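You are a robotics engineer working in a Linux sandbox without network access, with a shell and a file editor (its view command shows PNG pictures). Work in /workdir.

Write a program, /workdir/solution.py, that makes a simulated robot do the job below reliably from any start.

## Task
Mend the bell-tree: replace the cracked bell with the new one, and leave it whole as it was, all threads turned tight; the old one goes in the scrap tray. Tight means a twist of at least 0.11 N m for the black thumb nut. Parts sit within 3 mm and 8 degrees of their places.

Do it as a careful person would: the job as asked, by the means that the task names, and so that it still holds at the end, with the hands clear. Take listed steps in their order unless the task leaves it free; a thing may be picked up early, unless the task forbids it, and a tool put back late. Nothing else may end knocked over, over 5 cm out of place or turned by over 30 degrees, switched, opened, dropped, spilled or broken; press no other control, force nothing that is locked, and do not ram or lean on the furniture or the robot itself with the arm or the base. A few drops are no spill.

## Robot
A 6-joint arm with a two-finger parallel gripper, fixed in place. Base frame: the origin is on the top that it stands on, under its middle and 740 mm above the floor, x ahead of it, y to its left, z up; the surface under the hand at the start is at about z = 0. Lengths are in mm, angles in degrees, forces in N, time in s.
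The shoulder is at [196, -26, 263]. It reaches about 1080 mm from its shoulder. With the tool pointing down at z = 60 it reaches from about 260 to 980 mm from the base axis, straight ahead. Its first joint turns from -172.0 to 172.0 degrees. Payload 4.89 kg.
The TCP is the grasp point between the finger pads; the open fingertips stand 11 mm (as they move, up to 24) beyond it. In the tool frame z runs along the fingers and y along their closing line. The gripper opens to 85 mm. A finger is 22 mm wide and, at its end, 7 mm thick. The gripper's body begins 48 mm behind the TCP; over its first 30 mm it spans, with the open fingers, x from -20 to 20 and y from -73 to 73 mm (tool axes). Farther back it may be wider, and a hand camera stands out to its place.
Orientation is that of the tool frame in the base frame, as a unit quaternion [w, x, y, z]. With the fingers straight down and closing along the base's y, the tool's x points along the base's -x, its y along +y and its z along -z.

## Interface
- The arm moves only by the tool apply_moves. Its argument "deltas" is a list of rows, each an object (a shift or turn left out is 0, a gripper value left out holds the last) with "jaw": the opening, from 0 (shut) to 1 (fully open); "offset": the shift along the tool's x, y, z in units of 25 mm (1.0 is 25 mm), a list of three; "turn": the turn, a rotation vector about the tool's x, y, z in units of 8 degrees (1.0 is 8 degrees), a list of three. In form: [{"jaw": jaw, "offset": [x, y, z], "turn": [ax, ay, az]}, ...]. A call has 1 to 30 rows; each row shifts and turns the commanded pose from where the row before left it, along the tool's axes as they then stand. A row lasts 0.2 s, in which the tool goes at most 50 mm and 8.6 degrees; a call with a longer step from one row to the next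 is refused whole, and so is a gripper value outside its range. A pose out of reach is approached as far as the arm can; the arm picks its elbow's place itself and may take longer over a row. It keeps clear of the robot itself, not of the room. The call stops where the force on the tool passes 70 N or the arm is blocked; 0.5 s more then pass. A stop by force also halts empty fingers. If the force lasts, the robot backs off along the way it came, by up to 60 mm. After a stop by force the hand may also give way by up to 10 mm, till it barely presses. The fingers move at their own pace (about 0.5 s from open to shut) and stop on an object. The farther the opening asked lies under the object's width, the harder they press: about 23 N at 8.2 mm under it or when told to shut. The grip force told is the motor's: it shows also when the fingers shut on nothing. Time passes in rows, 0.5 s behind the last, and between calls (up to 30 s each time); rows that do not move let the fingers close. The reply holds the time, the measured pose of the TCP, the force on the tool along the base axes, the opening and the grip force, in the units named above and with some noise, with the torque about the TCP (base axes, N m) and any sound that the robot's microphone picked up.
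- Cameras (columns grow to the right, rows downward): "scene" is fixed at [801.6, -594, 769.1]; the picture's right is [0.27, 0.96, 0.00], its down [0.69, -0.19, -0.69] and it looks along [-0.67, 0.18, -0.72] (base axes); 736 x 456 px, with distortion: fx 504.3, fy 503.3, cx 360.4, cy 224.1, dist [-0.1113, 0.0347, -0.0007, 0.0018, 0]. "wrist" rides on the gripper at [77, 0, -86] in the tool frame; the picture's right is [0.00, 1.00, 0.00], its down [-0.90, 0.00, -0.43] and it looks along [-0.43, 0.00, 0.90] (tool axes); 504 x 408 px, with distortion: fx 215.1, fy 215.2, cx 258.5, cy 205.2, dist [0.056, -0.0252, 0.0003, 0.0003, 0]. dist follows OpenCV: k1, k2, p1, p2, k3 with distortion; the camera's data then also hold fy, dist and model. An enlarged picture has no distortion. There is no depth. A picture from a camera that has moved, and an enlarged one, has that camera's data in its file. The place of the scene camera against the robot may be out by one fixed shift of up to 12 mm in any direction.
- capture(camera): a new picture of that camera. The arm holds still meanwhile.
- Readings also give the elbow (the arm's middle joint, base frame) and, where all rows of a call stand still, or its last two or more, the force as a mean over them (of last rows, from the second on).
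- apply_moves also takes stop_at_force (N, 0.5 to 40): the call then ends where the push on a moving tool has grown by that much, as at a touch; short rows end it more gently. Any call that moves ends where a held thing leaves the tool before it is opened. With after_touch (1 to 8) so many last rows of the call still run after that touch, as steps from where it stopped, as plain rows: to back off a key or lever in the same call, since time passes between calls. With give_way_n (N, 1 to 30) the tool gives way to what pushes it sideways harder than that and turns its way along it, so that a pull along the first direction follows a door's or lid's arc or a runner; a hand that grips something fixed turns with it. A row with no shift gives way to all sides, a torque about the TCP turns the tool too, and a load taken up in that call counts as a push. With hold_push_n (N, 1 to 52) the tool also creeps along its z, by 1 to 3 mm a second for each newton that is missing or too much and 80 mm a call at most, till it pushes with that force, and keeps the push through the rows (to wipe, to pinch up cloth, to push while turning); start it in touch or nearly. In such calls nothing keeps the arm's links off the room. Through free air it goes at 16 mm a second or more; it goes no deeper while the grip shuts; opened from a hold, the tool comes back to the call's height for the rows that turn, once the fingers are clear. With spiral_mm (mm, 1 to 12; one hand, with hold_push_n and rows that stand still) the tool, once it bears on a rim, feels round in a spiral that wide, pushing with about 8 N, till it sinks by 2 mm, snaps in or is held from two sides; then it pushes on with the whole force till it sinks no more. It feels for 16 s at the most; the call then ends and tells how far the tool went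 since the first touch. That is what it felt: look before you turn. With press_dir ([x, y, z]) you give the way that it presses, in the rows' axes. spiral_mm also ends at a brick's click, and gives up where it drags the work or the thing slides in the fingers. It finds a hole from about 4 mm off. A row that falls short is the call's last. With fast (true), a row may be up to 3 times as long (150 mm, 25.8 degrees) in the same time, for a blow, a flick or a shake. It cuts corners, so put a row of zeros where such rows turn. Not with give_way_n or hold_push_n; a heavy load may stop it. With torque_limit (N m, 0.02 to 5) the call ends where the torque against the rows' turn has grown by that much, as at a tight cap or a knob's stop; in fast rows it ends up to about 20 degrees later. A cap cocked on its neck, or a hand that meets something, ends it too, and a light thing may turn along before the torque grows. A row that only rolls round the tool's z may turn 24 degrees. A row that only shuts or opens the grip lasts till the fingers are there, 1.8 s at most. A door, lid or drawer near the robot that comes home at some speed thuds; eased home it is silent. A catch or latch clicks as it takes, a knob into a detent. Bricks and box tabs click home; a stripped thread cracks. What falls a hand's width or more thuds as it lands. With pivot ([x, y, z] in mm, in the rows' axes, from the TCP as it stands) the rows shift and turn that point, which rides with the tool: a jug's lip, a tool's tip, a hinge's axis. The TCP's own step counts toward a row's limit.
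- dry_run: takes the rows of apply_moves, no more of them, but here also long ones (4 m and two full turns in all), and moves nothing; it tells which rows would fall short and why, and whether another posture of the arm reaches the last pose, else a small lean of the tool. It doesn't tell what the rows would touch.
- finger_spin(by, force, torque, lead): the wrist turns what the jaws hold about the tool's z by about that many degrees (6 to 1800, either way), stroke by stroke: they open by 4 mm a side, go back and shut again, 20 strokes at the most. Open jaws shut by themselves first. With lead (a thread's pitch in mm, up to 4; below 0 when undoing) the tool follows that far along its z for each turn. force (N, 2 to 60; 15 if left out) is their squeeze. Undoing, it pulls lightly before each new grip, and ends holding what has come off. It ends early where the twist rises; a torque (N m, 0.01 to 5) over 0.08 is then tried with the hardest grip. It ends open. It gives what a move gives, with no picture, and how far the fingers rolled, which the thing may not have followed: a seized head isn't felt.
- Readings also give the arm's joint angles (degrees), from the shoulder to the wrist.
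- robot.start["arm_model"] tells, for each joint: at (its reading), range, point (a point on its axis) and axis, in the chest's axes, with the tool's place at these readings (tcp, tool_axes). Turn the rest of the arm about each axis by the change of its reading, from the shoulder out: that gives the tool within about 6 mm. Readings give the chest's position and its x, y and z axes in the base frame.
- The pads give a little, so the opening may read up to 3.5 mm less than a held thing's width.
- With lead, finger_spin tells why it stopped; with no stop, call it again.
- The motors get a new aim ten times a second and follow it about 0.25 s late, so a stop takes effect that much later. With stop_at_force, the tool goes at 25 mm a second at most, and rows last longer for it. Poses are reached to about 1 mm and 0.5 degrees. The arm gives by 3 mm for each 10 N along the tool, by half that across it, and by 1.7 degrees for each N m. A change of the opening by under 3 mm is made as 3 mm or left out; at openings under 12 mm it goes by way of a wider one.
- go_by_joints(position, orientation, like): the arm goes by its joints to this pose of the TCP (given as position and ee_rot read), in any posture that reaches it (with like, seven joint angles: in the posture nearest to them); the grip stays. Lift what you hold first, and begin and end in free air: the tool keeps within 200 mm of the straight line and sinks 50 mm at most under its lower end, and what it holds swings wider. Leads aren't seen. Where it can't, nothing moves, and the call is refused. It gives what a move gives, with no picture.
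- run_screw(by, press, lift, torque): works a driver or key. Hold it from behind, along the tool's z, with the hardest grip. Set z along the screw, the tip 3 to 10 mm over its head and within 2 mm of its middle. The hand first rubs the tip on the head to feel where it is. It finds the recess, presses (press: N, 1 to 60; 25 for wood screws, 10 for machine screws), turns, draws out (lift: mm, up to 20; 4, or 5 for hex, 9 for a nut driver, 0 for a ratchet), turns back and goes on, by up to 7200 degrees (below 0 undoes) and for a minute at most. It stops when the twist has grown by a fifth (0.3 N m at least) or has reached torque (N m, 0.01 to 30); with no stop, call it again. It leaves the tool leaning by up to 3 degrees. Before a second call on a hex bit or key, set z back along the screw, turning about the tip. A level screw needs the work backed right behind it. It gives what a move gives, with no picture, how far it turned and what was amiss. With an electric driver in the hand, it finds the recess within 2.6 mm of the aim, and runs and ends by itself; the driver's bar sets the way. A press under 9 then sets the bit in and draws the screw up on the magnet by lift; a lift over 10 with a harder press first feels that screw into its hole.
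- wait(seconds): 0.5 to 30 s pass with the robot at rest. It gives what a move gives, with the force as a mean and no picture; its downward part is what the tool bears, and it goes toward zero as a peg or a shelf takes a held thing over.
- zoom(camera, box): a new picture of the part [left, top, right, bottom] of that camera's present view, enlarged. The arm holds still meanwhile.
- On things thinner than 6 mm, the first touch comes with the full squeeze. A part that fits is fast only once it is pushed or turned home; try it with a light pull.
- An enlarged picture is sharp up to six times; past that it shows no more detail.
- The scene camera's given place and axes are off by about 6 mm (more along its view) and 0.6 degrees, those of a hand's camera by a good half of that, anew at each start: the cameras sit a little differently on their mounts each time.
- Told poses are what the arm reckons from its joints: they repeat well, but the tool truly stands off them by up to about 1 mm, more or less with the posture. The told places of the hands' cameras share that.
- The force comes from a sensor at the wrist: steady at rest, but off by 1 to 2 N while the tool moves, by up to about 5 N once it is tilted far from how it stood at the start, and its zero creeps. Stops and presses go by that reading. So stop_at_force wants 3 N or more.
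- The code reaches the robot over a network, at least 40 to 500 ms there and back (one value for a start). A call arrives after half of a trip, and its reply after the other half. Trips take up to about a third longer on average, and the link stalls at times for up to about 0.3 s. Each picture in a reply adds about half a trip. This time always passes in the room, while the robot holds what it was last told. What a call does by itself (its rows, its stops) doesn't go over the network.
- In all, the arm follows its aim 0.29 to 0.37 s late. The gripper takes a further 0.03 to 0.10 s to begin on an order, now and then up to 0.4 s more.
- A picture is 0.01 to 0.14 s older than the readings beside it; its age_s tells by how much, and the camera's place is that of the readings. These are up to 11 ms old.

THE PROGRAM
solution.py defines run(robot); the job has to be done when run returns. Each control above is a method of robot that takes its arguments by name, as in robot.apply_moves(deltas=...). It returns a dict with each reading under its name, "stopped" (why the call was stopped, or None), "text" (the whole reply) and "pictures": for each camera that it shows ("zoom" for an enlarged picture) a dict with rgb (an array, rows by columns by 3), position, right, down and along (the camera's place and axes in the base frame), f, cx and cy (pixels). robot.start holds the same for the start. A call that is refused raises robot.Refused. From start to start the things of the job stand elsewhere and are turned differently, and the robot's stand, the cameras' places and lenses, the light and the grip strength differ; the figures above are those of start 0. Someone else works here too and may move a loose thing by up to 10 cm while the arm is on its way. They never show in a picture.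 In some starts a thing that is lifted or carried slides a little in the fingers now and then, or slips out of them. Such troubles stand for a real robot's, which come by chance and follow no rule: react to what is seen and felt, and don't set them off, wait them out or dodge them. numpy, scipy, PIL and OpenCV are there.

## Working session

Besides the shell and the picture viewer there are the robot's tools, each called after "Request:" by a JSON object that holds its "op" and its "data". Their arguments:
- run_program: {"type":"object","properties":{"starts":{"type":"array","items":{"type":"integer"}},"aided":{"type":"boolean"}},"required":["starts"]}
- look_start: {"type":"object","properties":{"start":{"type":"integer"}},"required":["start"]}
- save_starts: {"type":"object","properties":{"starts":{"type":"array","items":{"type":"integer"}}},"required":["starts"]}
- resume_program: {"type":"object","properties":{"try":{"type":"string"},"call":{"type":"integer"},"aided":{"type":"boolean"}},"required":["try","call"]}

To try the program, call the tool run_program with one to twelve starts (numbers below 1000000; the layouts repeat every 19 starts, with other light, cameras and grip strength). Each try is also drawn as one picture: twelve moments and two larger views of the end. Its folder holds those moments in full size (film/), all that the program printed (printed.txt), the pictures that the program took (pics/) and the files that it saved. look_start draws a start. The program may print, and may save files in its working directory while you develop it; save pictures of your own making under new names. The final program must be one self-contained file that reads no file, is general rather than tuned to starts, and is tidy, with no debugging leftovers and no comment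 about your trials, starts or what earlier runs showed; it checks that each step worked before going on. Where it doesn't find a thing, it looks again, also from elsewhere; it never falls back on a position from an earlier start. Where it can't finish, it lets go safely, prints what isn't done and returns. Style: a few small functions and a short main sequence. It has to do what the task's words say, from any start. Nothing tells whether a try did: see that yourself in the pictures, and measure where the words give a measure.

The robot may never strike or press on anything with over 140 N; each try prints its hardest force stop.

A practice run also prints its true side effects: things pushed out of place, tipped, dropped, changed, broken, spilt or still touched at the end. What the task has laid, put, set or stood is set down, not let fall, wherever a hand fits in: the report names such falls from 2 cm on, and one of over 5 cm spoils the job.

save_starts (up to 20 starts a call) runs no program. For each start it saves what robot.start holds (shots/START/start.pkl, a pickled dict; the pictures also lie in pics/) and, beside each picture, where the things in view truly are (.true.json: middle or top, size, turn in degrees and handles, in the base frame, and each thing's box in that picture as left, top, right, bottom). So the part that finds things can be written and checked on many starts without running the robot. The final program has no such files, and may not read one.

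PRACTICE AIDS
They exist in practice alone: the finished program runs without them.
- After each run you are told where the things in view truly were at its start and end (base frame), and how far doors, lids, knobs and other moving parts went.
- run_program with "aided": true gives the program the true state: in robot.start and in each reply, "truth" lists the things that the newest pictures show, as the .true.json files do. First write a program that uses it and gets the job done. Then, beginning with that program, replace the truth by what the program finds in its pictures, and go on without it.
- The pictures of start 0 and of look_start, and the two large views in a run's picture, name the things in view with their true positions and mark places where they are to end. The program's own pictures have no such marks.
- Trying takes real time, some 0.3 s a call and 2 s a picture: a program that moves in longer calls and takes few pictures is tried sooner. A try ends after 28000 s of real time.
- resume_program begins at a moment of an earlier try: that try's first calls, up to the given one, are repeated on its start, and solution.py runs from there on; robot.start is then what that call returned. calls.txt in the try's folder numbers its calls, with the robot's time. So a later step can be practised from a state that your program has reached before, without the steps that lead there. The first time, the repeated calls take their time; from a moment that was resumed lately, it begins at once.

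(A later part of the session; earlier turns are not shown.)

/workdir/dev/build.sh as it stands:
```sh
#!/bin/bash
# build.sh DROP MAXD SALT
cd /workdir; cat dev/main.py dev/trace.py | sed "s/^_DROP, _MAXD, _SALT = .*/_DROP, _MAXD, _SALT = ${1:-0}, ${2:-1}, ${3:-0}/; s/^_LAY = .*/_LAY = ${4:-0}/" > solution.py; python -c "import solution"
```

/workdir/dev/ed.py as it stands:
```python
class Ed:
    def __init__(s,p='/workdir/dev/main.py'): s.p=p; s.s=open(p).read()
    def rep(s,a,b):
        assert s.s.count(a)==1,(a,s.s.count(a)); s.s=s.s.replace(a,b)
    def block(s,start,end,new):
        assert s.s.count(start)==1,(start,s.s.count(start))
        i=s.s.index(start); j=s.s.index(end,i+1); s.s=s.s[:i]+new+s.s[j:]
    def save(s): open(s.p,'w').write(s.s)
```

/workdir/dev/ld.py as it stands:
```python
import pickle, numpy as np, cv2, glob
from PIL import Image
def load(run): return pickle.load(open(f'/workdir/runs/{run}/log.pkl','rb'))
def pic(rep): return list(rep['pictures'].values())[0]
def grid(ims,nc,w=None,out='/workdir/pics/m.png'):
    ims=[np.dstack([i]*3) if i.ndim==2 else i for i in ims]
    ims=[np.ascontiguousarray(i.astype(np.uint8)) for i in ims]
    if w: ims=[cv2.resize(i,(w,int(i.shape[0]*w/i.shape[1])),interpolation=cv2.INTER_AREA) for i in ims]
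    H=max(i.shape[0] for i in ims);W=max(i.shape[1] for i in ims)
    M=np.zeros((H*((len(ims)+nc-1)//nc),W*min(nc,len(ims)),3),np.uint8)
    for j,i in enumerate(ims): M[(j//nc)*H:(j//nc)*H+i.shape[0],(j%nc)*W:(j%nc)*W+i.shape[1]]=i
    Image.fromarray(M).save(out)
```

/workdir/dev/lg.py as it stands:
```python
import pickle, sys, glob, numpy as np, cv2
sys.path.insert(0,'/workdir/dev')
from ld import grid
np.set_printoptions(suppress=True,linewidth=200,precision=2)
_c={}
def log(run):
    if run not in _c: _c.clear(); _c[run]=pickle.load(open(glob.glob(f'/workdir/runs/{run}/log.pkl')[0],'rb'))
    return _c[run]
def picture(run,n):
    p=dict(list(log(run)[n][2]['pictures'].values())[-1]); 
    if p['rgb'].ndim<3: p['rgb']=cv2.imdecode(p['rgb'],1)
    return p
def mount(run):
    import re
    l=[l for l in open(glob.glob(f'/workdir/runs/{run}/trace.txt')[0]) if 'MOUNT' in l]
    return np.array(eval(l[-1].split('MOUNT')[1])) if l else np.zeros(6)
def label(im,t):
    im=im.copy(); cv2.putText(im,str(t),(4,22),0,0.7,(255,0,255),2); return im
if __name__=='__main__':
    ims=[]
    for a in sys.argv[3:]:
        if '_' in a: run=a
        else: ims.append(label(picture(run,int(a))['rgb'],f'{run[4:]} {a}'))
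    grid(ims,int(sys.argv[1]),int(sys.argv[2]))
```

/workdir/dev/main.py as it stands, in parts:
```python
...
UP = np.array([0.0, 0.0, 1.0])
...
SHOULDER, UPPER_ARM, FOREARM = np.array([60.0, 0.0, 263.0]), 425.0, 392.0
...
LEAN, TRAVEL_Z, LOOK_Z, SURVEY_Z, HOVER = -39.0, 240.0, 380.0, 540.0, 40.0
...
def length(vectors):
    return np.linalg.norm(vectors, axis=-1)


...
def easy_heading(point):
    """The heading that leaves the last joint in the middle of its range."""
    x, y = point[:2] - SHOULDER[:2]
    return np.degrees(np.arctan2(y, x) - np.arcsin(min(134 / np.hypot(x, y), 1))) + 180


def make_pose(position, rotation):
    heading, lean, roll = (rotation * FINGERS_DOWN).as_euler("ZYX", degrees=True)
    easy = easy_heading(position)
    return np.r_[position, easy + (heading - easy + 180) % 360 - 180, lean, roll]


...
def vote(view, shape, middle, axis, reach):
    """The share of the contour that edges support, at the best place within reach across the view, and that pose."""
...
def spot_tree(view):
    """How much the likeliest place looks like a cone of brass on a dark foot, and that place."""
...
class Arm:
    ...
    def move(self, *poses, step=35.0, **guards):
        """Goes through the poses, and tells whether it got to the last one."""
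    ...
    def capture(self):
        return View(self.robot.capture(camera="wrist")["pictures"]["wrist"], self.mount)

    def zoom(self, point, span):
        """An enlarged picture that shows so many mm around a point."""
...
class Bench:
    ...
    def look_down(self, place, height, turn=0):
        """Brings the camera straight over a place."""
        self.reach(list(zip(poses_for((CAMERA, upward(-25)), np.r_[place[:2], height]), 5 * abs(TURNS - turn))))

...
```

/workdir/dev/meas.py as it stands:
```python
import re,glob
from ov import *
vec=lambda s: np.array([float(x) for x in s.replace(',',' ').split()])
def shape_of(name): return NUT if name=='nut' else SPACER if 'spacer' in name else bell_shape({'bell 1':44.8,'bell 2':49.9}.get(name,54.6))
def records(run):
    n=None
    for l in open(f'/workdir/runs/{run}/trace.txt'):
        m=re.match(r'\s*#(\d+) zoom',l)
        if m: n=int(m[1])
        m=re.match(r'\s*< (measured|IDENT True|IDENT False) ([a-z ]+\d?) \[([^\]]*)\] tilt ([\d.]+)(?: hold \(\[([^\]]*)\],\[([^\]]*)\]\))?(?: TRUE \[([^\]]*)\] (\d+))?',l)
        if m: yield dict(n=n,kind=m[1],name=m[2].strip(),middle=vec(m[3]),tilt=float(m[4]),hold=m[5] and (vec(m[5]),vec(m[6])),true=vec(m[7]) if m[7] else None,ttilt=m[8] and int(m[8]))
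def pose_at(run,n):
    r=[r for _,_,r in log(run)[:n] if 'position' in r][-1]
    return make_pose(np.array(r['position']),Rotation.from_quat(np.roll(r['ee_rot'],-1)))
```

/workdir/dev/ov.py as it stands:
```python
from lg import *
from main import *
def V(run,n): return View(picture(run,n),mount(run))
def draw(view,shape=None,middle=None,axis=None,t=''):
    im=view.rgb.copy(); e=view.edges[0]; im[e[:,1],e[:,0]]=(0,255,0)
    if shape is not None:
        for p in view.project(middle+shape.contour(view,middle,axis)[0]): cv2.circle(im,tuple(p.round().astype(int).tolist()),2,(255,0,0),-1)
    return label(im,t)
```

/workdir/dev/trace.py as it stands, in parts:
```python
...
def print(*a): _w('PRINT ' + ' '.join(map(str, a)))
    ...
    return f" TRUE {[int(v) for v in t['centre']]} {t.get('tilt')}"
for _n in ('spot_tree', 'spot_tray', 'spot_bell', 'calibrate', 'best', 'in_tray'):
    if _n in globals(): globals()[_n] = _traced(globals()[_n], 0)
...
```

```bash
cd /workdir/dev && cat > p.py <<'E'
from ed import Ed
e=Ed()
e.rep('''on the tree if it was last there, then wherever its outline shows."""
    if length((part.middle - bench.tree)[:2]) < 50:''','''on the tree if it was last that high, then wherever its outline shows."""
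    if part.middle[2] > part.seat - 10:''')
e.save()
E
python p.py; sed -i "s/'calibrate', 'best', 'in_tray'/'calibrate', 'recognise', 'in_tray'/" trace.py; cat > fin.py <<'E'
from lg import *
for d in sorted(glob.glob('/workdir/runs/'+sys.argv[1])):
    run=d.split('/')[-1]; L=log(run)
    t=[r['truth'] for n,k,r in L if r.get('truth') and r.get('pictures')][-1]
    sp=[r for n,k,r in L if n=='finger_spin'][-1]
    print(run,[(x['name'][:5],x.get('tilt')) for x in t if x.get('tilt')], sp['ft_torque'], [l for l in sp['text'].split('\n') if 'rolled' in l or 'twist' in l][0][:170])
E
python fin.py '016*'; grep -c " dry " ../runs/016*/trace.txt | tr '\n' ' '; grep " dry " ../runs/016_start12/trace.txt | head -3
```

```text
016_start12 [] [-0.01, 0.03, 0.0] fingers rolled: 46.0
016_start13 [] [0.02, 0.12, 0.01] fingers rolled: 46.0
016_start14 [] [-0.01, 0.1, 0.0] fingers rolled: 46.0
016_start15 [] [-0.06, -0.12, 0.02] fingers rolled: 46.0
016_start17 [('new b', 17)] [-0.19, 0.02, 0.01] fingers rolled: -720.0
016_start18 [] [-0.04, -0.07, 0.03] fingers rolled: 46.0
016_start2 [] [0.04, -0.12, 0.0] fingers rolled: 45.0
016_start4 [] [-0.07, -0.26, -0.01] fingers rolled: 80.0
../runs/016_start12/trace.txt:27 ../runs/016_start13/trace.txt:0 ../runs/016_start14/trace.txt:15 ../runs/016_start15/trace.txt:14 ../runs/016_start17/trace.txt:13 ../runs/016_start18/trace.txt:14 ../runs/016_start2/trace.txt:0 ../runs/016_start4/trace.txt:13  #30 dry would fall short: row 2, 3, 4, 5 (row 2: the arm would meet the robot's body; short by 11.0 mm and 26.0 degree
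 #31 dry would fall short: row 2, 3, 4, 5 (row 2: the arm would meet the robot's body; short by 10.0 mm and 21.0 degree
 #32 dry would fall short: row 2, 3, 4, 5 (row 2: the arm would meet the robot's body; short by 11.0 mm and 30.0 degree
```

```bash
cd /workdir && dev/build.sh 0
```

```text
(no output)
```

Request:
{"op": "run_program", "data": {"starts": [17,19,20,22,24,25,26,27,28,29], "aided": true}}

```text
start 17: the program ran to its end; ended at 824 s after 334 calls; force stops 0; side effects: none; picture: runs/017_start17/film.png
truly, at the start (base frame, mm): bell tree stand middle [227.0, -450.0, 97.0], turned 160.0 degrees; brass bell middle [227.0, -450.0, 52.0], turned 160.0 degrees; brass bell middle [227.0, -450.0, 75.0], turned 160.0 degrees; brass bell middle [227.0, -450.0, 99.0], turned 160.0 degrees; new bell middle [72.0, -392.0, 19.0], turned -91.0 degrees; brass bell middle [227.0, -450.0, 147.0], turned 160.0 degrees; brass bell middle [227.0, -450.0, 171.0], turned 160.0 degrees; black thumb nut middle [227.0, -450.0, 190.0], turned 160.0 degrees; cracked bell middle [227.0, -450.0, 123.0], turned 160.0 degrees; scrap tray top [354.0, -592.0, 4.0], turned 137.0 degrees
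truly, at the end (base frame, mm): bell tree stand middle [227.0, -450.0, 97.0], turned 160.0 degrees; brass bell middle [227.0, -450.0, 52.0], turned 160.0 degrees; brass bell middle [227.0, -450.0, 75.0], turned 160.0 degrees; brass bell middle [227.0, -450.0, 99.0], turned 160.0 degrees; new bell middle [228.0, -450.0, 123.0], turned -143.0 degrees; brass bell middle [227.0, -450.0, 147.0], turned 147.0 degrees; brass bell middle [228.0, -450.0, 171.0], turned 161.0 degrees; black thumb nut middle [227.0, -450.0, 190.0], turned -175.0 degrees; cracked bell middle [353.0, -593.0, 15.0], turned -145.0 degrees; scrap tray top [354.0, -592.0, 4.0], turned 137.0 degrees; scrap tray middle [354.0, -592.0, 13.0], turned 137.0 degrees; felted board middle [63.0, -300.0, 6.0], turned 135.0 degrees; bell tree leaflet middle [-189.0, -396.0, 133.0], turned 141.0 degrees

start 19: the program ran to its end; ended at 950 s after 361 calls; force stops 0; side effects: none; picture: runs/017_start19/film.png
truly, at the start (base frame, mm): bell tree stand middle [229.0, -491.0, 97.0], turned 146.0 degrees; brass bell middle [229.0, -491.0, 52.0], turned 146.0 degrees; brass bell middle [229.0, -491.0, 75.0], turned 146.0 degrees; brass bell middle [229.0, -491.0, 99.0], turned 146.0 degrees; new bell middle [-9.0, -339.0, 23.0], turned -120.0 degrees; brass bell middle [229.0, -491.0, 147.0], turned 146.0 degrees; brass bell middle [229.0, -491.0, 171.0], turned 146.0 degrees; black thumb nut middle [229.0, -491.0, 190.0], turned 146.0 degrees; cracked bell middle [229.0, -491.0, 123.0], turned 146.0 degrees; scrap tray top [329.0, -633.0, 4.0], turned 135.0 degrees
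truly, at the end (base frame, mm): bell tree stand middle [229.0, -491.0, 97.0], turned 146.0 degrees; brass bell middle [230.0, -491.0, 52.0], turned 146.0 degrees; brass bell middle [230.0, -491.0, 75.0], turned 146.0 degrees; brass bell middle [230.0, -491.0, 99.0], turned 146.0 degrees; new bell middle [230.0, -491.0, 123.0], turned -127.0 degrees; brass bell middle [229.0, -491.0, 147.0], turned 115.0 degrees; brass bell middle [229.0, -491.0, 171.0], turned 132.0 degrees; black thumb nut middle [229.0, -491.0, 190.0], turned 159.0 degrees; cracked bell middle [331.0, -632.0, 15.0], turned 47.0 degrees; scrap tray top [329.0, -633.0, 4.0], turned 135.0 degrees; scrap tray middle [329.0, -633.0, 13.0], turned 135.0 degrees; felted board middle [30.0, -334.0, 6.0], turned 134.0 degrees; bell tree leaflet middle [-177.0, -459.0, 133.0], turned 129.0 degrees

start 20: the program ran to its end; ended at 852 s after 338 calls; force stops 0; side effects: none; picture: runs/017_start20/film.png
truly, at the start (base frame, mm): bell tree stand middle [268.0, -478.0, 97.0], turned -162.0 degrees; brass bell middle [268.0, -478.0, 52.0], turned -162.0 degrees; brass bell middle [268.0, -478.0, 75.0], turned -162.0 degrees; brass bell middle [268.0, -478.0, 99.0], turned -162.0 degrees; new bell middle [28.0, -455.0, 20.0], turned -170.0 degrees; brass bell middle [268.0, -478.0, 147.0], turned -162.0 degrees; brass bell middle [268.0, -478.0, 171.0], turned -162.0 degrees; black thumb nut middle [268.0, -478.0, 190.0], turned -162.0 degrees; cracked bell middle [268.0, -478.0, 123.0], turned -162.0 degrees; scrap tray top [360.0, -667.0, 4.0], turned 131.0 degrees; felted board middle [74.0, -378.0, 6.0], turned 135.0 degrees
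truly, at the end (base frame, mm): bell tree stand middle [268.0, -478.0, 97.0], turned -162.0 degrees; brass bell middle [268.0, -478.0, 52.0], turned -162.0 degrees; brass bell middle [268.0, -478.0, 75.0], turned -163.0 degrees; brass bell middle [268.0, -478.0, 99.0], turned -163.0 degrees; new bell middle [269.0, -478.0, 123.0], turned 161.0 degrees; brass bell middle [268.0, -478.0, 147.0], turned -178.0 degrees; brass bell middle [269.0, -478.0, 171.0], turned -178.0 degrees; black thumb nut middle [268.0, -478.0, 190.0], turned -139.0 degrees; cracked bell middle [360.0, -666.0, 15.0], turned -83.0 degrees; scrap tray top [360.0, -667.0, 4.0], turned 131.0 degrees; scrap tray middle [360.0, -667.0, 13.0], turned 131.0 degrees; felted board middle [74.0, -378.0, 6.0], turned 135.0 degrees; bell tree leaflet middle [-159.0, -505.0, 133.0], turned 132.0 degrees

start 22: the program ran to its end; ended at 801 s after 341 calls; force stops 0; side effects: none; picture: runs/017_start22/film.png
truly, at the start (base frame, mm): bell tree stand middle [329.0, -450.0, 97.0], turned 130.0 degrees; brass bell middle [329.0, -450.0, 52.0], turned 130.0 degrees; brass bell middle [329.0, -450.0, 75.0], turned 130.0 degrees; brass bell middle [329.0, -450.0, 99.0], turned 130.0 degrees; new bell middle [43.0, -346.0, 23.0], turned -14.0 degrees; brass bell middle [329.0, -450.0, 147.0], turned 130.0 degrees; brass bell middle [329.0, -450.0, 171.0], turned 130.0 degrees; black thumb nut middle [329.0, -450.0, 190.0], turned 130.0 degrees; cracked bell middle [329.0, -450.0, 123.0], turned 130.0 degrees; scrap tray top [389.0, -626.0, 4.0], turned 127.0 degrees; felted board middle [110.0, -343.0, 6.0], turned 135.0 degrees
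truly, at the end (base frame, mm): bell tree stand middle [329.0, -450.0, 97.0], turned 130.0 degrees; brass bell middle [328.0, -450.0, 52.0], turned 130.0 degrees; brass bell middle [328.0, -450.0, 75.0], turned 130.0 degrees; brass bell middle [328.0, -450.0, 99.0], turned 130.0 degrees; new bell middle [328.0, -451.0, 123.0], turned -16.0 degrees; brass bell middle [328.0, -450.0, 147.0], turned 130.0 degrees; brass bell middle [329.0, -450.0, 171.0], turned 146.0 degrees; black thumb nut middle [329.0, -450.0, 190.0], turned 143.0 degrees; cracked bell middle [390.0, -627.0, 15.0], turned 55.0 degrees; scrap tray top [389.0, -626.0, 4.0], turned 127.0 degrees; scrap tray middle [389.0, -626.0, 13.0], turned 127.0 degrees; felted board middle [110.0, -343.0, 6.0], turned 135.0 degrees

start 24: the program ran to its end; ended at 821 s after 377 calls; force stops 0; side effects: none; picture: runs/017_start24/film.png
truly, at the start (base frame, mm): bell tree stand middle [266.0, -456.0, 97.0], turned 132.0 degrees; brass bell middle [266.0, -456.0, 52.0], turned 132.0 degrees; brass bell middle [266.0, -456.0, 75.0], turned 132.0 degrees; brass bell middle [266.0, -456.0, 99.0], turned 132.0 degrees; new bell middle [0.0, -435.0, 19.0], turned 24.0 degrees; brass bell middle [266.0, -456.0, 147.0], turned 132.0 degrees; brass bell middle [266.0, -456.0, 171.0], turned 132.0 degrees; black thumb nut middle [266.0, -456.0, 190.0], turned 132.0 degrees; cracked bell middle [266.0, -456.0, 123.0], turned 132.0 degrees; scrap tray top [372.0, -679.0, 4.0], turned 127.0 degrees
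truly, at the end (base frame, mm): bell tree stand middle [265.0, -456.0, 97.0], turned 132.0 degrees; brass bell middle [265.0, -457.0, 51.0], turned 132.0 degrees; brass bell middle [265.0, -457.0, 75.0], turned 132.0 degrees; brass bell middle [265.0, -457.0, 99.0], turned 132.0 degrees; new bell middle [265.0, -457.0, 123.0], turned -2.0 degrees; brass bell middle [266.0, -457.0, 147.0], turned 146.0 degrees; brass bell middle [265.0, -456.0, 171.0], turned 133.0 degrees; black thumb nut middle [265.0, -456.0, 189.0], turned 120.0 degrees; cracked bell middle [370.0, -680.0, 15.0], turned -147.0 degrees; scrap tray top [372.0, -680.0, 4.0], turned 127.0 degrees; felted board middle [74.0, -378.0, 6.0], turned 135.0 degrees; bell tree leaflet middle [-129.0, -543.0, 133.0], turned 133.0 degrees; scrap tray middle [372.0, -680.0, 13.0], turned 127.0 degrees

start 25: the program ran to its end; ended at 780 s after 343 calls; force stops 0; side effects: none; picture: runs/017_start25/film.png
truly, at the start (base frame, mm): bell tree stand middle [304.0, -493.0, 97.0], turned 134.0 degrees; brass bell middle [304.0, -493.0, 52.0], turned 134.0 degrees; brass bell middle [304.0, -493.0, 75.0], turned 134.0 degrees; brass bell middle [304.0, -493.0, 99.0], turned 134.0 degrees; new bell middle [125.0, -329.0, 23.0], turned 122.0 degrees; brass bell middle [304.0, -493.0, 147.0], turned 134.0 degrees; brass bell middle [304.0, -493.0, 171.0], turned 134.0 degrees; black thumb nut middle [304.0, -493.0, 190.0], turned 134.0 degrees; cracked bell middle [304.0, -493.0, 123.0], turned 134.0 degrees; scrap tray top [364.0, -668.0, 4.0], turned 135.0 degrees; bell tree leaflet middle [-134.0, -531.0, 133.0], turned 122.0 degrees; felted board middle [65.0, -372.0, 6.0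], turned 124.0 degrees
truly, at the end (base frame, mm): bell tree stand middle [304.0, -492.0, 97.0], turned 134.0 degrees; brass bell middle [304.0, -492.0, 52.0], turned 134.0 degrees; brass bell middle [304.0, -492.0, 75.0], turned 134.0 degrees; brass bell middle [304.0, -492.0, 99.0], turned 134.0 degrees; new bell middle [304.0, -493.0, 123.0], turned 117.0 degrees; brass bell middle [305.0, -493.0, 147.0], turned 140.0 degrees; brass bell middle [304.0, -493.0, 171.0], turned 135.0 degrees; black thumb nut middle [304.0, -492.0, 190.0], turned 176.0 degrees; cracked bell middle [364.0, -666.0, 15.0], turned 31.0 degrees; scrap tray top [364.0, -668.0, 4.0], turned 135.0 degrees; scrap tray middle [364.0, -668.0, 13.0], turned 135.0 degrees; felted board middle [65.0, -372.0, 6.0], turned 124.0 degrees; bell tree leaflet middle [-134.0, -531.0, 133.0], turned 122.0 degrees

start 26: the program ran to its end; ended at 938 s after 322 calls; force stops 0; side effects: none; picture: runs/017_start26/film.png
truly, at the start (base frame, mm): bell tree stand middle [582.0, -298.0, 97.0], turned 168.0 degrees; brass bell middle [582.0, -298.0, 52.0], turned 168.0 degrees; brass bell middle [582.0, -298.0, 75.0], turned 168.0 degrees; brass bell middle [582.0, -298.0, 99.0], turned 168.0 degrees; new bell middle [261.0, -190.0, 23.0], turned 123.0 degrees; brass bell middle [582.0, -298.0, 147.0], turned 168.0 degrees; brass bell middle [582.0, -298.0, 171.0], turned 168.0 degrees; black thumb nut middle [582.0, -298.0, 190.0], turned 168.0 degrees; cracked bell middle [582.0, -298.0, 123.0], turned 168.0 degrees; scrap tray top [734.0, -214.0, 4.0], turned -176.0 degrees
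truly, at the end (base frame, mm): bell tree stand middle [582.0, -299.0, 97.0], turned 168.0 degrees; brass bell middle [582.0, -299.0, 52.0], turned 168.0 degrees; brass bell middle [582.0, -299.0, 75.0], turned 168.0 degrees; brass bell middle [582.0, -299.0, 99.0], turned 168.0 degrees; new bell middle [583.0, -300.0, 123.0], turned 168.0 degrees; brass bell middle [582.0, -299.0, 147.0], turned -177.0 degrees; brass bell middle [581.0, -299.0, 171.0], turned -176.0 degrees; black thumb nut middle [582.0, -299.0, 190.0], turned -162.0 degrees; cracked bell middle [733.0, -213.0, 15.0], turned -132.0 degrees; scrap tray top [734.0, -214.0, 4.0], turned -176.0 degrees; scrap tray middle [734.0, -214.0, 13.0], turned -176.0 degrees; felted board middle [320.0, -215.0, 6.0], turned 180.0 degrees; bell tree leaflet middle [203.0, -479.0, 133.0], turned 170.0 degrees

start 27: the program ran to its end; ended at 69 s after 424 calls; force stops 0; side effects: none; picture: runs/017_start27/film.png
truly, at the start (base frame, mm): bell tree stand middle [219.0, -521.0, 97.0], turned 115.0 degrees; brass bell middle [219.0, -521.0, 52.0], turned 115.0 degrees; brass bell middle [219.0, -521.0, 75.0], turned 115.0 degrees; brass bell middle [219.0, -521.0, 99.0], turned 115.0 degrees; new bell middle [-20.0, -309.0, 18.0], turned -31.0 degrees; brass bell middle [219.0, -521.0, 147.0], turned 115.0 degrees; brass bell middle [219.0, -521.0, 171.0], turned 115.0 degrees; black thumb nut middle [219.0, -521.0, 190.0], turned 115.0 degrees; cracked bell middle [219.0, -521.0, 123.0], turned 115.0 degrees; scrap tray top [364.0, -598.0, 4.0], turned 135.0 degrees; bell tree leaflet middle [-181.0, -429.0, 133.0], turned 140.0 degrees
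truly, at the end (base frame, mm): bell tree stand middle [219.0, -521.0, 97.0], turned 115.0 degrees; brass bell middle [219.0, -521.0, 52.0], turned 115.0 degrees; brass bell middle [219.0, -521.0, 75.0], turned 115.0 degrees; brass bell middle [219.0, -521.0, 99.0], turned 115.0 degrees; new bell middle [-20.0, -309.0, 18.0], turned -31.0 degrees; brass bell middle [219.0, -521.0, 147.0], turned 115.0 degrees; brass bell middle [219.0, -521.0, 171.0], turned 115.0 degrees; black thumb nut middle [219.0, -521.0, 190.0], turned 115.0 degrees; cracked bell middle [219.0, -521.0, 123.0], turned 115.0 degrees; scrap tray top [364.0, -598.0, 4.0], turned 135.0 degrees; bell tree leaflet middle [-181.0, -429.0, 133.0], turned 140.0 degrees

start 28: the program ran to its end; ended at 781 s after 322 calls; force stops 0; side effects: none; picture: runs/017_start28/film.png
truly, at the start (base frame, mm): bell tree stand middle [577.0, -248.0, 97.0], turned -179.0 degrees; brass bell middle [577.0, -248.0, 52.0], turned -179.0 degrees; brass bell middle [577.0, -248.0, 75.0], turned -179.0 degrees; brass bell middle [577.0, -248.0, 99.0], turned -179.0 degrees; new bell middle [373.0, -267.0, 19.0], turned -169.0 degrees; brass bell middle [577.0, -248.0, 147.0], turned -179.0 degrees; brass bell middle [577.0, -248.0, 171.0], turned -179.0 degrees; black thumb nut middle [577.0, -248.0, 190.0], turned -179.0 degrees; cracked bell middle [577.0, -248.0, 123.0], turned -179.0 degrees; scrap tray top [730.0, -215.0, 4.0], turned 180.0 degrees; felted board middle [306.0, -207.0, 6.0], turned -175.0 degrees
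truly, at the end (base frame, mm): bell tree stand middle [576.0, -248.0, 97.0], turned -179.0 degrees; brass bell middle [576.0, -248.0, 51.0], turned -179.0 degrees; brass bell middle [576.0, -248.0, 75.0], turned -180.0 degrees; brass bell middle [576.0, -248.0, 99.0], turned -180.0 degrees; new bell middle [577.0, -248.0, 123.0], turned 147.0 degrees; brass bell middle [576.0, -248.0, 147.0], turned -165.0 degrees; brass bell middle [576.0, -248.0, 171.0], turned -166.0 degrees; black thumb nut middle [576.0, -248.0, 189.0], turned 173.0 degrees; cracked bell middle [733.0, -216.0, 15.0], turned -139.0 degrees; scrap tray top [730.0, -215.0, 4.0], turned 180.0 degrees; bell tree leaflet middle [233.0, -444.0, 133.0], turned -178.0 degrees; felted board middle [306.0, -207.0, 6.0], turned -175.0 degrees; scrap tray middle [730.0, -215.0, 13.0], turned 180.0 degrees

start 29: the program ran to its end; ended at 922 s after 343 calls; force stops 0; side effects: none; picture: runs/017_start29/film.png
truly, at the start (base frame, mm): bell tree stand middle [542.0, -252.0, 97.0], turned -167.0 degrees; brass bell middle [542.0, -252.0, 52.0], turned -167.0 degrees; brass bell middle [542.0, -252.0, 75.0], turned -167.0 degrees; brass bell middle [542.0, -252.0, 99.0], turned -167.0 degrees; new bell middle [266.0, -250.0, 23.0], turned 143.0 degrees; brass bell middle [542.0, -252.0, 147.0], turned -167.0 degrees; brass bell middle [542.0, -252.0, 171.0], turned -167.0 degrees; black thumb nut middle [542.0, -252.0, 190.0], turned -167.0 degrees; cracked bell middle [542.0, -252.0, 123.0], turned -167.0 degrees; scrap tray top [718.0, -217.0, 4.0], turned 177.0 degrees
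truly, at the end (base frame, mm): bell tree stand middle [542.0, -252.0, 97.0], turned -167.0 degrees; brass bell middle [542.0, -252.0, 52.0], turned -167.0 degrees; brass bell middle [542.0, -252.0, 75.0], turned -167.0 degrees; brass bell middle [542.0, -252.0, 99.0], turned -167.0 degrees; new bell middle [541.0, -252.0, 123.0], turned 145.0 degrees; brass bell middle [542.0, -252.0, 147.0], turned 178.0 degrees; brass bell middle [543.0, -252.0, 171.0], turned -167.0 degrees; black thumb nut middle [542.0, -252.0, 190.0], turned -164.0 degrees; cracked bell middle [718.0, -218.0, 15.0], turned -94.0 degrees; scrap tray top [718.0, -217.0, 4.0], turned 177.0 degrees; scrap tray middle [718.0, -217.0, 13.0], turned 177.0 degrees; felted board middle [302.0, -210.0, 6.0], turned -177.0 degrees; bell tree leaflet middle [176.0, -422.0, 133.0], turned -177.0 degrees
```

```bash
cd /workdir; python dev/sm.py '017*' 700; cd dev; python fin.py '017*'
```

```text
== 017_start17 cpu 18 
== 017_start19 cpu 20 #256 spacer 1 gone
== 017_start20 cpu 17 
== 017_start22 cpu 18 
== 017_start24 cpu 26 #157 spacer 2 slip (#185 2F z13 t0)
== 017_start25 cpu 17 
== 017_start26 cpu 18 
== 017_start27 cpu 3 #420 The bell-tree is not mended: the bell-tree, the new bell and the tray 
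== 017_start28 cpu 18 
== 017_start29 cpu 21 #192 spacer 2 gone (#212 z4 t0 TRUE 458, -39, 11 t0)
017_start17 [] [-0.13, 0.16, 0.01] fingers rolled: 46.0
017_start19 [] [0.01, -0.09, 0.01] fingers rolled: 46.0
017_start20 [] [-0.06, 0.08, -0.01] fingers rolled: 46.0
017_start22 [] [-0.09, -0.02, 0.0] fingers rolled: 36.0
017_start24 [] [0.07, 0.03, 0.02] fingers rolled: 103.0
017_start25 [] [-0.13, -0.11, 0.01] fingers rolled: 46.0
017_start26 [] [-0.15, 0.05, 0.01] fingers rolled: 46.0Traceback (most recent call last):
  File "/workdir/dev/fin.py", line 5, in <module>
    sp=[r for n,k,r in L if n=='finger_spin'][-1]
       ~~~~~~~~~~~~~~~~~~~~~~~~~~~~~~~~~~~~~~^^^^
IndexError: list index out of range
```

```bash
cd /workdir && head -8 runs/017_start27/trace.txt | cut -c1-200; cd dev; python - <<'E'
from meas import *
L=log('017_start27'); s=L[0][2]
print({k:v for k,v in s.items() if k in('position','ee_rot','joint angles','joint_angles','elbow')})
print(L[1][2]['text'])
import glob
for d in sorted(glob.glob('/workdir/shots/*'),key=lambda d:int(d.split('/')[-1])):
    s=pickle.load(open(d+'/start.pkl','rb')); p=make_pose(np.array(s['position']),Rotation.from_quat(np.roll(s['ee_rot'],-1)))
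    print(d.split('/')[-1],p.round().astype(int)[:4].tolist(),round(p[3]-easy_heading(p)),[round(x) for x in s[[k for k in s if 'joint' in k][0]]])
E
```

```text
> survey 
 > find_tree 
  #1 dry would fall short: row 1, 2, 3, 4 (row 1: the arm would meet the robot's body; short by 42.0 mm and 30.0 degree
  #2 dry would fall short: row 1, 2, 3, 4 (row 1: the arm would meet the robot's body; short by 42.0 mm and 27.0 degree
  #3 dry would fall short: row 1, 2, 3, 4, 5 (row 1: the arm would meet the robot's body; short by 35.0 mm and 27.0 deg
  #4 dry would fall short: row 1, 2, 3 (row 1: the arm would meet the robot's body; short by 56.0 mm and 31.0 degrees; 
  #5 dry would fall short: row 1, 2, 3, 4, 5 (row 1: the arm would meet the robot's body; short by 36.0 mm and 30.0 deg
  #6 dry would fall short: row 1, 2, 3 (row 1: the arm would meet the robot's body; short by 58.0 mm and 26.0 degrees; 
{'position': [-182.6, -755.0, 333.1], 'ee_rot': [0.0, 0.0, 1.0, -0.002], 'joint angles': [-117.6, 42.8, 0.0, 47.2, 90.2, 90.0, -117.6], 'elbow': [-67.1, -258.9, 575.0]}
would fall short: row 1, 2, 3, 4 (row 1: the arm would meet the robot's body; short by 42.0 mm and 30.0 degrees; no clear posture reaches the last pose from here; it does with the tool turned by [-7.0, -12.0, -6.0] degrees about the base axes)
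0 [84, -597, 371, 180] 101 [-101, 13, 0, 86, 99, 90, -101]
1 [106, -441, 359, 180] 102 [-102, -8, 0, 110, 102, 90, -102]
2 [512, -292, 358, 180] 47 [-47, 5, 0, 98, 103, 90, -47]
3 [522, -249, 425, 180] 43 [-43, 2, 0, 91, 93, 90, -43]
4 [296, -401, 396, 180] 76 [-76, -6, 0, 103, 97, 90, -76]
5 [224, -514, 416, 180] 87 [-87, 4, 0, 90, 95, 90, -87]
6 [554, -229, 441, 180] 39 [-39, 5, 0, 86, 90, 90, -39]
7 [516, -316, 416, 180] 49 [-49, 6, 0, 88, 94, 90, -49]
8 [329, -454, 453, 180] 74 [-74, 2, 0, 86, 89, 90, -74]
9 [384, -319, 391, 180] 62 [-62, -7, 0, 105, 98, 90, -62]
10 [452, -231, 380, 180] 48 [-48, -7, 0, 106, 99, 90, -48]
11 [358, -363, 360, 180] 67 [-67, -4, 0, 107, 102, 90, -67]
12 [515, -221, 459, 180] 41 [-41, 0, 0, 89, 88, 90, -41]
13 [455, -131, 460, 180] 37 [-37, -13, 0, 100, 86, 90, -37]
14 [174, -529, 448, 180] 92 [-92, 4, 0, 85, 90, 90, -92]
15 [200, -523, 443, 180] 89 [-89, 4, 0, 86, 90, 90, -89]
16 [529, -358, 397, 180] 50 [-50, 12, 0, 84, 96, 90, -50]
17 [414, -129, 419, 180] 41 [-41, -19, 0, 110, 90, 90, -41]
18 [312, -363, 424, 180] 73 [-73, -10, 0, 102, 92, 90, -73]
19 [484, -210, 460, 180] 43 [-43, -5, 0, 93, 88, 90, -43]
20 [286, -426, 386, 180] 78 [-78, -3, 0, 102, 99, 90, -78]
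21 [448, 48, 434, 180] 13 [-13, -17, 0, 106, 89, 90, -13]
22 [366, -340, 366, 180] 65 [-65, -6, 0, 108, 102, 90, -65]
23 [220, -515, 429, 180] 87 [-87, 4, 0, 88, 92, 90, -87]
24 [206, -504, 443, 180] 89 [-89, 2, 0, 88, 90, 90, -89]
25 [84, -465, 378, 180] 104 [-104, -5, 0, 105, 100, 90, -104]
26 [544, -328, 432, 180] 47 [-47, 10, 0, 81, 91, 90, -47]
27 [-183, -755, 333, 180] 118 [-118, 43, 0, 47, 90, 90, -118]
28 [425, -159, 404, 180] 43 [-43, -16, 0, 110, 94, 90, -43]
29 [492, 181, 366, 180] -6 [6, -5, 0, 106, 102, 90, 6]
30 [326, -504, 447, 180] 76 [-76, 8, 0, 81, 89, 90, -76]
31 [314, -322, 366, 180] 71 [-71, -13, 0, 113, 100, 90, -71]
32 [184, -468, 434, 180] 92 [-91, -4, 0, 95, 92, 90, -91]
33 [46, -506, 462, 180] 107 [-107, 0, 0, 88, 88, 90, -107]
34 [293, -425, 389, 180] 78 [-77, -3, 0, 101, 98, 90, -77]
35 [319, -409, 401, 180] 74 [-74, -3, 0, 100, 97, 90, -74]
36 [496, -339, 437, 180] 52 [-52, 6, 0, 85, 91, 90, -52]
37 [-228, -741, 462, 180] 121 [-121, 52, 0, 10, 62, 90, -121]
38 [167, -535, 444, 180] 93 [-93, 5, 0, 85, 90, 90, -93]
```

```bash
cd /workdir/dev; python - <<'E'
from meas import *
L=log('017_start27'); s=L[0][2]
import collections
print(collections.Counter(re.sub(r'[-\d.]+','N',r['text'].split('(')[1]) if '(' in r['text'] else n for n,k,r in L[1:]))
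for i in (1,2,7,12,16,20,45,100):
    n,k,r=L[i]; print(n,np.round(np.array(k['deltas'][0]['offset'])*25),np.round(np.array(k['deltas'][0]['turn'])*8),r['text'][:260])
print(s['arm_model'])
E
```

```text
Counter({"row N: the arm would meet the robot's body; short by N mm and N degrees; another posture of the arm reaches the last pose)": 363, "row N: the arm would meet the robot's body; short by N mm and N degrees; no clear posture reaches the last pose from here; it does with the tool turned by [N, N, N] degrees about the base axes)": 33, "row N: the arm would meet the robot's body; short by N mm and N degrees; no clear posture reaches the last pose from here)": 24, 'apply_moves': 4})
dry_run [ -6.  36. -24.] [-2.  6. 30.] would fall short: row 1, 2, 3, 4 (row 1: the arm would meet the robot's body; short by 42.0 mm and 30.0 degrees; no clear posture reaches the last pose from here; it does with the tool turned by [-7.0, -12.0, -6.0] degrees about the base axes)
dry_run [ -8.  35. -24.] [-2.  6. 27.] would fall short: row 1, 2, 3, 4 (row 1: the arm would meet the robot's body; short by 42.0 mm and 27.0 degrees; no clear posture reaches the last pose from here; it does with the tool turned by [8.0, 26.0, 13.0] degrees about the base axes)
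dry_run [ -2.  33. -19.] [-1.  5. 33.] would fall short: row 1, 2, 3, 4, 5 (row 1: the arm would meet the robot's body; short by 36.0 mm and 32.0 degrees; no clear posture reaches the last pose from here; it does with the tool turned by [3.0, -15.0, 0.0] degrees about the base axes)
dry_run [-35.  77. -49.] [-2. 12. 16.] would fall short: row 1, 2 (row 1: the arm would meet the robot's body; short by 96.0 mm and 19.0 degrees; no clear posture reaches the last pose from here; it does with the tool turned by [-12.0, 7.0, 6.0] degrees about the base axes)
dry_run [ -3.  28. -14.] [-1.  4. 32.] would fall short: row 1, 2, 3, 4, 5, 6, 7 (row 1: the arm would meet the robot's body; short by 30.0 mm and 31.0 degrees; no clear posture reaches the last pose from here; it does with the tool turned by [-9.0, 10.0, -6.0] degrees about the base axes)
dry_run [ -4.  25. -12.] [-1.  3. 32.] would fall short: row 1, 2, 3, 4, 5, 6, 7, 8 (row 1: the arm would meet the robot's body; short by 27.0 mm and 31.0 degrees; no clear posture reaches the last pose from here)
dry_run [-97.  42. -24.] [-2.  6. 29.] would fall short: row 1, 2, 3, 4 (row 1: the arm would meet the robot's body; short by 103.0 mm and 29.0 degrees; another posture of the arm reaches the last pose)
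dry_run [-135.   91.  -20.] [  1.   5. -20.] would fall short: row 1, 2, 3, 4, 5 (row 1: the arm would meet the robot's body; short by 163.0 mm and 20.0 degrees; another posture of the arm reaches the last pose)
{'at': [-117.56, 42.78, 0.0, 47.25, 90.19, 89.95, -117.59], 'range': [[-170.0, 170.0], [-95.0, 112.0], [0.0, 0.0], [2.0, 164.0], [-66.0, 273.0], [-170.0, 170.0], [-175.0, 175.0]], 'point': [[60.0, 0.0, 0.0], [182.3, -63.9, 0.0], [182.3, -63.9, 0.0], [-67.4, -259.1, 312.0], [-248.7, -606.6, 311.8], [-136.1, -665.4, 311.8], [-182.5, -754.3, 212.1]], 'axis': [[0.0, 0.0, 1.0], [0.8865, -0.4627, 0.0], [0.0, 0.0, 0.0], [0.8865, -0.4627, 0.0], [-0.8865, 0.4627, 0.0], [0.4627, 0.8865, -0.0029], [-0.0006, -0.003, -1.0]], 'slides': [False, False, False, False, False, False, False], 'tcp': [-182.6, -754.8, 70.1], 'tool_axes': [[-1.0, -0.0006, 0.0006], [-0.0006, 1.0, -0.003], [-0.0006, -0.003, -1.0]]}
```

View /workdir/shots/27/pics/000_scene.png

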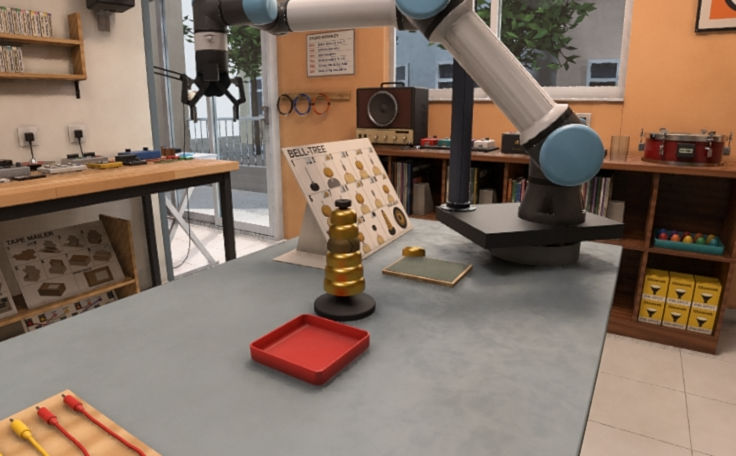

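```bash
cd /workdir; tail -7 runs/017_start27/trace.txt | cut -c1-300; cat > solution.py <<'E'
import numpy as np
from scipy.spatial.transform import Rotation as R
def run(robot):
    s=robot.start; p=np.array(s['position']); r=R.from_quat(np.roll(s['ee_rot'],-1))
    rad=p-[60,0,0]; rad[2]=0; rad/=np.linalg.norm(rad); tan=np.cross([0,0,1],rad); up=np.array([0,0,1.])
    for n,v in (('zero',0*up),('tan+',40*tan),('tan+5',5*tan),('tan+200',200*tan),('tan-',-40*tan),('out',40*rad),('in',-40*rad),('up',40*up),('down',-20*up)):
        print(n,robot.dry_run(deltas=[{'offset':(r.inv().apply(v)/25).tolist()}])['text'][:130])
    rep=robot.apply_moves(deltas=[{'offset':(r.inv().apply(20*tan)/25).tolist()}]*3); print(rep['position'],rep['stopped'],rep['text'][-200:])
    try:
        rep=robot.go_by_joints(position=[300,-450,450],orientation=list(s['ee_rot'])); print(rep['position'],rep['stopped'],rep['joint angles'])
    except robot.Refused as e: print('refused',e)
E
```

```text
PRINT The bell-tree is not mended: the bell-tree, the new bell and the tray were not all found.
> clear_hand 
 #421 apply_ t65 p[-182.6,-755.0,333.1] F[0.0,0.1,0.0] w85.1  
 #422 apply_ t66 p[-182.5,-754.9,373.0] F[-0.6,0.2,0.6] w85.1  
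 #423 apply_ t68 p[-182.5,-754.9,372.9] F[-0.8,0.1,0.3] w85.1  
 #424 apply_ t68 p[-182.5,-754.9,372.9] F[-1.0,0.1,0.2] w85.1  
cpu 3
```

Request:
{"op": "run_program", "data": {"starts": [27,37], "aided": true}}

```text
start 27: the program ran to its end; ended at 5 s after 11 calls; force stops 0; side effects: none; picture: runs/018_start27/film.png
truly, at the start (base frame, mm): bell tree stand middle [219.0, -521.0, 97.0], turned 115.0 degrees; brass bell middle [219.0, -521.0, 52.0], turned 115.0 degrees; brass bell middle [219.0, -521.0, 75.0], turned 115.0 degrees; brass bell middle [219.0, -521.0, 99.0], turned 115.0 degrees; new bell middle [-20.0, -309.0, 18.0], turned -31.0 degrees; brass bell middle [219.0, -521.0, 147.0], turned 115.0 degrees; brass bell middle [219.0, -521.0, 171.0], turned 115.0 degrees; black thumb nut middle [219.0, -521.0, 190.0], turned 115.0 degrees; cracked bell middle [219.0, -521.0, 123.0], turned 115.0 degrees; scrap tray top [364.0, -598.0, 4.0], turned 135.0 degrees; bell tree leaflet middle [-181.0, -429.0, 133.0], turned 140.0 degrees
truly, at the end (base frame, mm): bell tree stand middle [219.0, -521.0, 97.0], turned 115.0 degrees; brass bell middle [219.0, -521.0, 52.0], turned 115.0 degrees; brass bell middle [219.0, -521.0, 75.0], turned 115.0 degrees; brass bell middle [219.0, -521.0, 99.0], turned 115.0 degrees; new bell middle [-20.0, -309.0, 18.0], turned -31.0 degrees; brass bell middle [219.0, -521.0, 147.0], turned 115.0 degrees; brass bell middle [219.0, -521.0, 171.0], turned 115.0 degrees; black thumb nut middle [219.0, -521.0, 190.0], turned 115.0 degrees; cracked bell middle [219.0, -521.0, 123.0], turned 115.0 degrees; scrap tray top [364.0, -598.0, 4.0], turned 135.0 degrees
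zero every row is in reach
tan+ every row is in reach
tan+5 every row is in reach
tan+200 every row is in reach
tan- would fall short: row 1 (row 1: the arm would meet the robot's body; short by 38.0 mm and 0.0 degrees; no clear posture reaches th
out every row is in reach
in would fall short: row 1 (row 1: the arm would meet the robot's body; short by 40.0 mm and 0.0 degrees; no clear posture reaches th
up every row is in reach
down every row is in reach
[-125.3, -772.7, 332.9] None  90.0, -113.2]
elbow: [-47.9, -270.1, 572.9]
joints allow a turn about the tool's z of: [280.0, -60.0]
chest position: [0.1, 0.1, 263.0]
chest axes: [[1.0, 0.0, 0.0], [0.0, 1.0, 0.0], [0.0, 0.0, 1.0]]
[300.2, -450.6, 450.1] None [-77.2, 0.0, 0.0, 89.4, 89.6, 90.0, -77.2]

start 37: the program ran to its end; ended at 7 s after 11 calls; force stops 0; side effects: none; picture: runs/018_start37/film.png
truly, at the start (base frame, mm): bell tree stand middle [199.0, -550.0, 97.0], turned 110.0 degrees; brass bell middle [199.0, -550.0, 52.0], turned 110.0 degrees; brass bell middle [199.0, -550.0, 75.0], turned 110.0 degrees; brass bell middle [199.0, -550.0, 99.0], turned 110.0 degrees; new bell middle [145.0, -335.0, 23.0], turned -177.0 degrees; brass bell middle [199.0, -550.0, 147.0], turned 110.0 degrees; brass bell middle [199.0, -550.0, 171.0], turned 110.0 degrees; black thumb nut middle [199.0, -550.0, 190.0], turned 110.0 degrees; cracked bell middle [199.0, -550.0, 123.0], turned 110.0 degrees; scrap tray top [364.0, -668.0, 4.0], turned 135.0 degrees
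truly, at the end (base frame, mm): bell tree stand middle [199.0, -550.0, 97.0], turned 110.0 degrees; brass bell middle [199.0, -550.0, 52.0], turned 110.0 degrees; brass bell middle [199.0, -550.0, 75.0], turned 110.0 degrees; brass bell middle [199.0, -550.0, 99.0], turned 110.0 degrees; new bell middle [145.0, -335.0, 23.0], turned -177.0 degrees; brass bell middle [199.0, -550.0, 147.0], turned 110.0 degrees; brass bell middle [199.0, -550.0, 171.0], turned 110.0 degrees; black thumb nut middle [199.0, -550.0, 190.0], turned 110.0 degrees; cracked bell middle [199.0, -550.0, 123.0], turned 110.0 degrees; scrap tray top [364.0, -668.0, 4.0], turned 135.0 degrees
zero every row is in reach
tan+ every row is in reach
tan+5 every row is in reach
tan+200 would fall short: row 1 (row 1: joint 3 at its end (1 is at the shoulder); short by 90.0 mm and 0.0 degrees; no clear posture reac
tan- every row is in reach
out would fall short: row 1 (row 1: joint 3 at its end (1 is at the shoulder); short by 35.0 mm and 0.0 degrees; no clear posture reac
in would fall short: row 1 (row 1: the arm would meet the robot's body; short by 26.0 mm and 0.0 degrees; no clear posture reaches th
up would fall short: row 1 (row 1: joint 3 at its end (1 is at the shoulder); short by 31.0 mm and 0.0 degrees; no clear posture reac
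down every row is in reach
[-172.6, -763.3, 462.7] None 116.6]
elbow: [-88.9, -312.9, 509.2]
joints allow a turn about the tool's z of: [290.0, -50.0]
chest position: [0.1, -0.0, 263.2]
chest axes: [[1.0, 0.0001, 0.0], [-0.0001, 1.0, 0.0], [0.0, 0.0, 1.0]]
[300.2, -449.9, 450.0] None [-77.1, 0.0, 0.0, 89.4, 89.5, 90.1, -77.1]
```

```bash
cd /workdir; cat runs/018*/printed.txt | cut -c1-330
```

```text
zero every row is in reach
tan+ every row is in reach
tan+5 every row is in reach
tan+200 every row is in reach
tan- would fall short: row 1 (row 1: the arm would meet the robot's body; short by 38.0 mm and 0.0 degrees; no clear posture reaches th
out every row is in reach
in would fall short: row 1 (row 1: the arm would meet the robot's body; short by 40.0 mm and 0.0 degrees; no clear posture reaches th
up every row is in reach
down every row is in reach
[-125.3, -772.7, 332.9] None  90.0, -113.2]
elbow: [-47.9, -270.1, 572.9]
joints allow a turn about the tool's z of: [280.0, -60.0]
chest position: [0.1, 0.1, 263.0]
chest axes: [[1.0, 0.0, 0.0], [0.0, 1.0, 0.0], [0.0, 0.0, 1.0]]
[300.2, -450.6, 450.1] None [-77.2, 0.0, 0.0, 89.4, 89.6, 90.0, -77.2]
zero every row is in reach
tan+ every row is in reach
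tan+5 every row is in reach
tan+200 would fall short: row 1 (row 1: joint 3 at its end (1 is at the shoulder); short by 90.0 mm and 0.0 degrees; no clear posture reac
tan- every row is in reach
out would fall short: row 1 (row 1: joint 3 at its end (1 is at the shoulder); short by 35.0 mm and 0.0 degrees; no clear posture reac
in would fall short: row 1 (row 1: the arm would meet the robot's body; short by 26.0 mm and 0.0 degrees; no clear posture reaches th
up would fall short: row 1 (row 1: joint 3 at its end (1 is at the shoulder); short by 31.0 mm and 0.0 degrees; no clear posture reac
down every row is in reach
[-172.6, -763.3, 462.7] None 116.6]
elbow: [-88.9, -312.9, 509.2]
joints allow a turn about the tool's z of: [290.0, -50.0]
chest position: [0.1, -0.0, 263.2]
chest axes: [[1.0, 0.0001, 0.0], [-0.0001, 1.0, 0.0], [0.0, 0.0, 1.0]]
[300.2, -449.9, 450.0] None [-77.1, 0.0, 0.0, 89.4, 89.5, 90.1, -77.1]
```

```bash
cd /workdir/dev && cat > p.py <<'E'
from ed import Ed
e=Ed()
e.rep('''    def touches(self, pose, step, force=4):''','''    def swing_forward(self):
        """Turns the first joint out of its rear range, where the stand's mast hems the arm in."""
        joint = easy_heading(self.pose) - 180
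        turns = Rotation.from_rotvec(np.linspace(0 * UP, (np.clip(joint, -85, 85) - joint) * UP, 9), degrees=True)
        self.move(*[np.r_[SHOULDER + spoke, self.pose[3:]] for spoke in turns.apply(self.pose[:3] - SHOULDER)])

    def touches(self, pose, step, force=4):''')
e.rep('''    for bearing in np.arctan2(bench.tree[1], bench.tree[0]) + np.radians([0, -35, 35, -70, 70, -105, 105]):
        with suppress(Mishap):
            bench.look_down(600 * np.array([np.cos(bearing), np.sin(bearing)]), SURVEY_Z)
            score, place = spot_tree(bench.arm.capture())
            if score > 0.2:
                bench.look_down(place, SURVEY_Z)
                share, middle, _ = vote(bench.arm.zoom(place, 200)''','''    arm = bench.arm
    arm.swing_forward()
    for bearing in np.arctan2(arm.pose[1], arm.pose[0]) + np.radians([0, -35, 35, -70, 70, -105, 105]):
        with suppress(Mishap):
            bench.look_down(600 * np.array([np.cos(bearing), np.sin(bearing)]), SURVEY_Z)
            score, place = spot_tree(arm.capture())
            if score > 0.2:
                bench.look_down(place, SURVEY_Z)
                share, middle, _ = vote(arm.zoom(place, 200)''')
e.rep('''    arm.swing_forward()
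    for bearing''','''    for bearing''')
e.rep('''lists which part is to go where."""
''','''lists which part is to go where."""
    bench.arm.swing_forward()
''')
e.save()
E
python p.py
```

```text
(no output)
```

Request:
{"op": "save_starts", "data": {"starts": [39,40,41,42,43,44,45,46,47,48,49,50,51,52,53,54,55,56,57,58]}}

```text
shots/39: start.pkl, pics/000_scene.true.json, pics/000_wrist.true.json
shots/40: start.pkl, pics/000_scene.true.json, pics/000_wrist.true.json
shots/41: start.pkl, pics/000_scene.true.json, pics/000_wrist.true.json
shots/42: start.pkl, pics/000_scene.true.json, pics/000_wrist.true.json
shots/43: start.pkl, pics/000_scene.true.json, pics/000_wrist.true.json
shots/44: start.pkl, pics/000_scene.true.json, pics/000_wrist.true.json
shots/45: start.pkl, pics/000_scene.true.json, pics/000_wrist.true.json
shots/46: start.pkl, pics/000_scene.true.json, pics/000_wrist.true.json
shots/47: start.pkl, pics/000_scene.true.json, pics/000_wrist.true.json
shots/48: start.pkl, pics/000_scene.true.json, pics/000_wrist.true.json
shots/49: start.pkl, pics/000_scene.true.json, pics/000_wrist.true.json
shots/50: start.pkl, pics/000_scene.true.json, pics/000_wrist.true.json
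shots/51: start.pkl, pics/000_scene.true.json, pics/000_wrist.true.json
shots/52: start.pkl, pics/000_scene.true.json, pics/000_wrist.true.json
shots/53: start.pkl, pics/000_scene.true.json, pics/000_wrist.true.json
shots/54: start.pkl, pics/000_scene.true.json, pics/000_wrist.true.json
shots/55: start.pkl, pics/000_scene.true.json, pics/000_wrist.true.json
shots/56: start.pkl, pics/000_scene.true.json, pics/000_wrist.true.json
shots/57: start.pkl, pics/000_scene.true.json, pics/000_wrist.true.json
shots/58: start.pkl, pics/000_scene.true.json, pics/000_wrist.true.json
```

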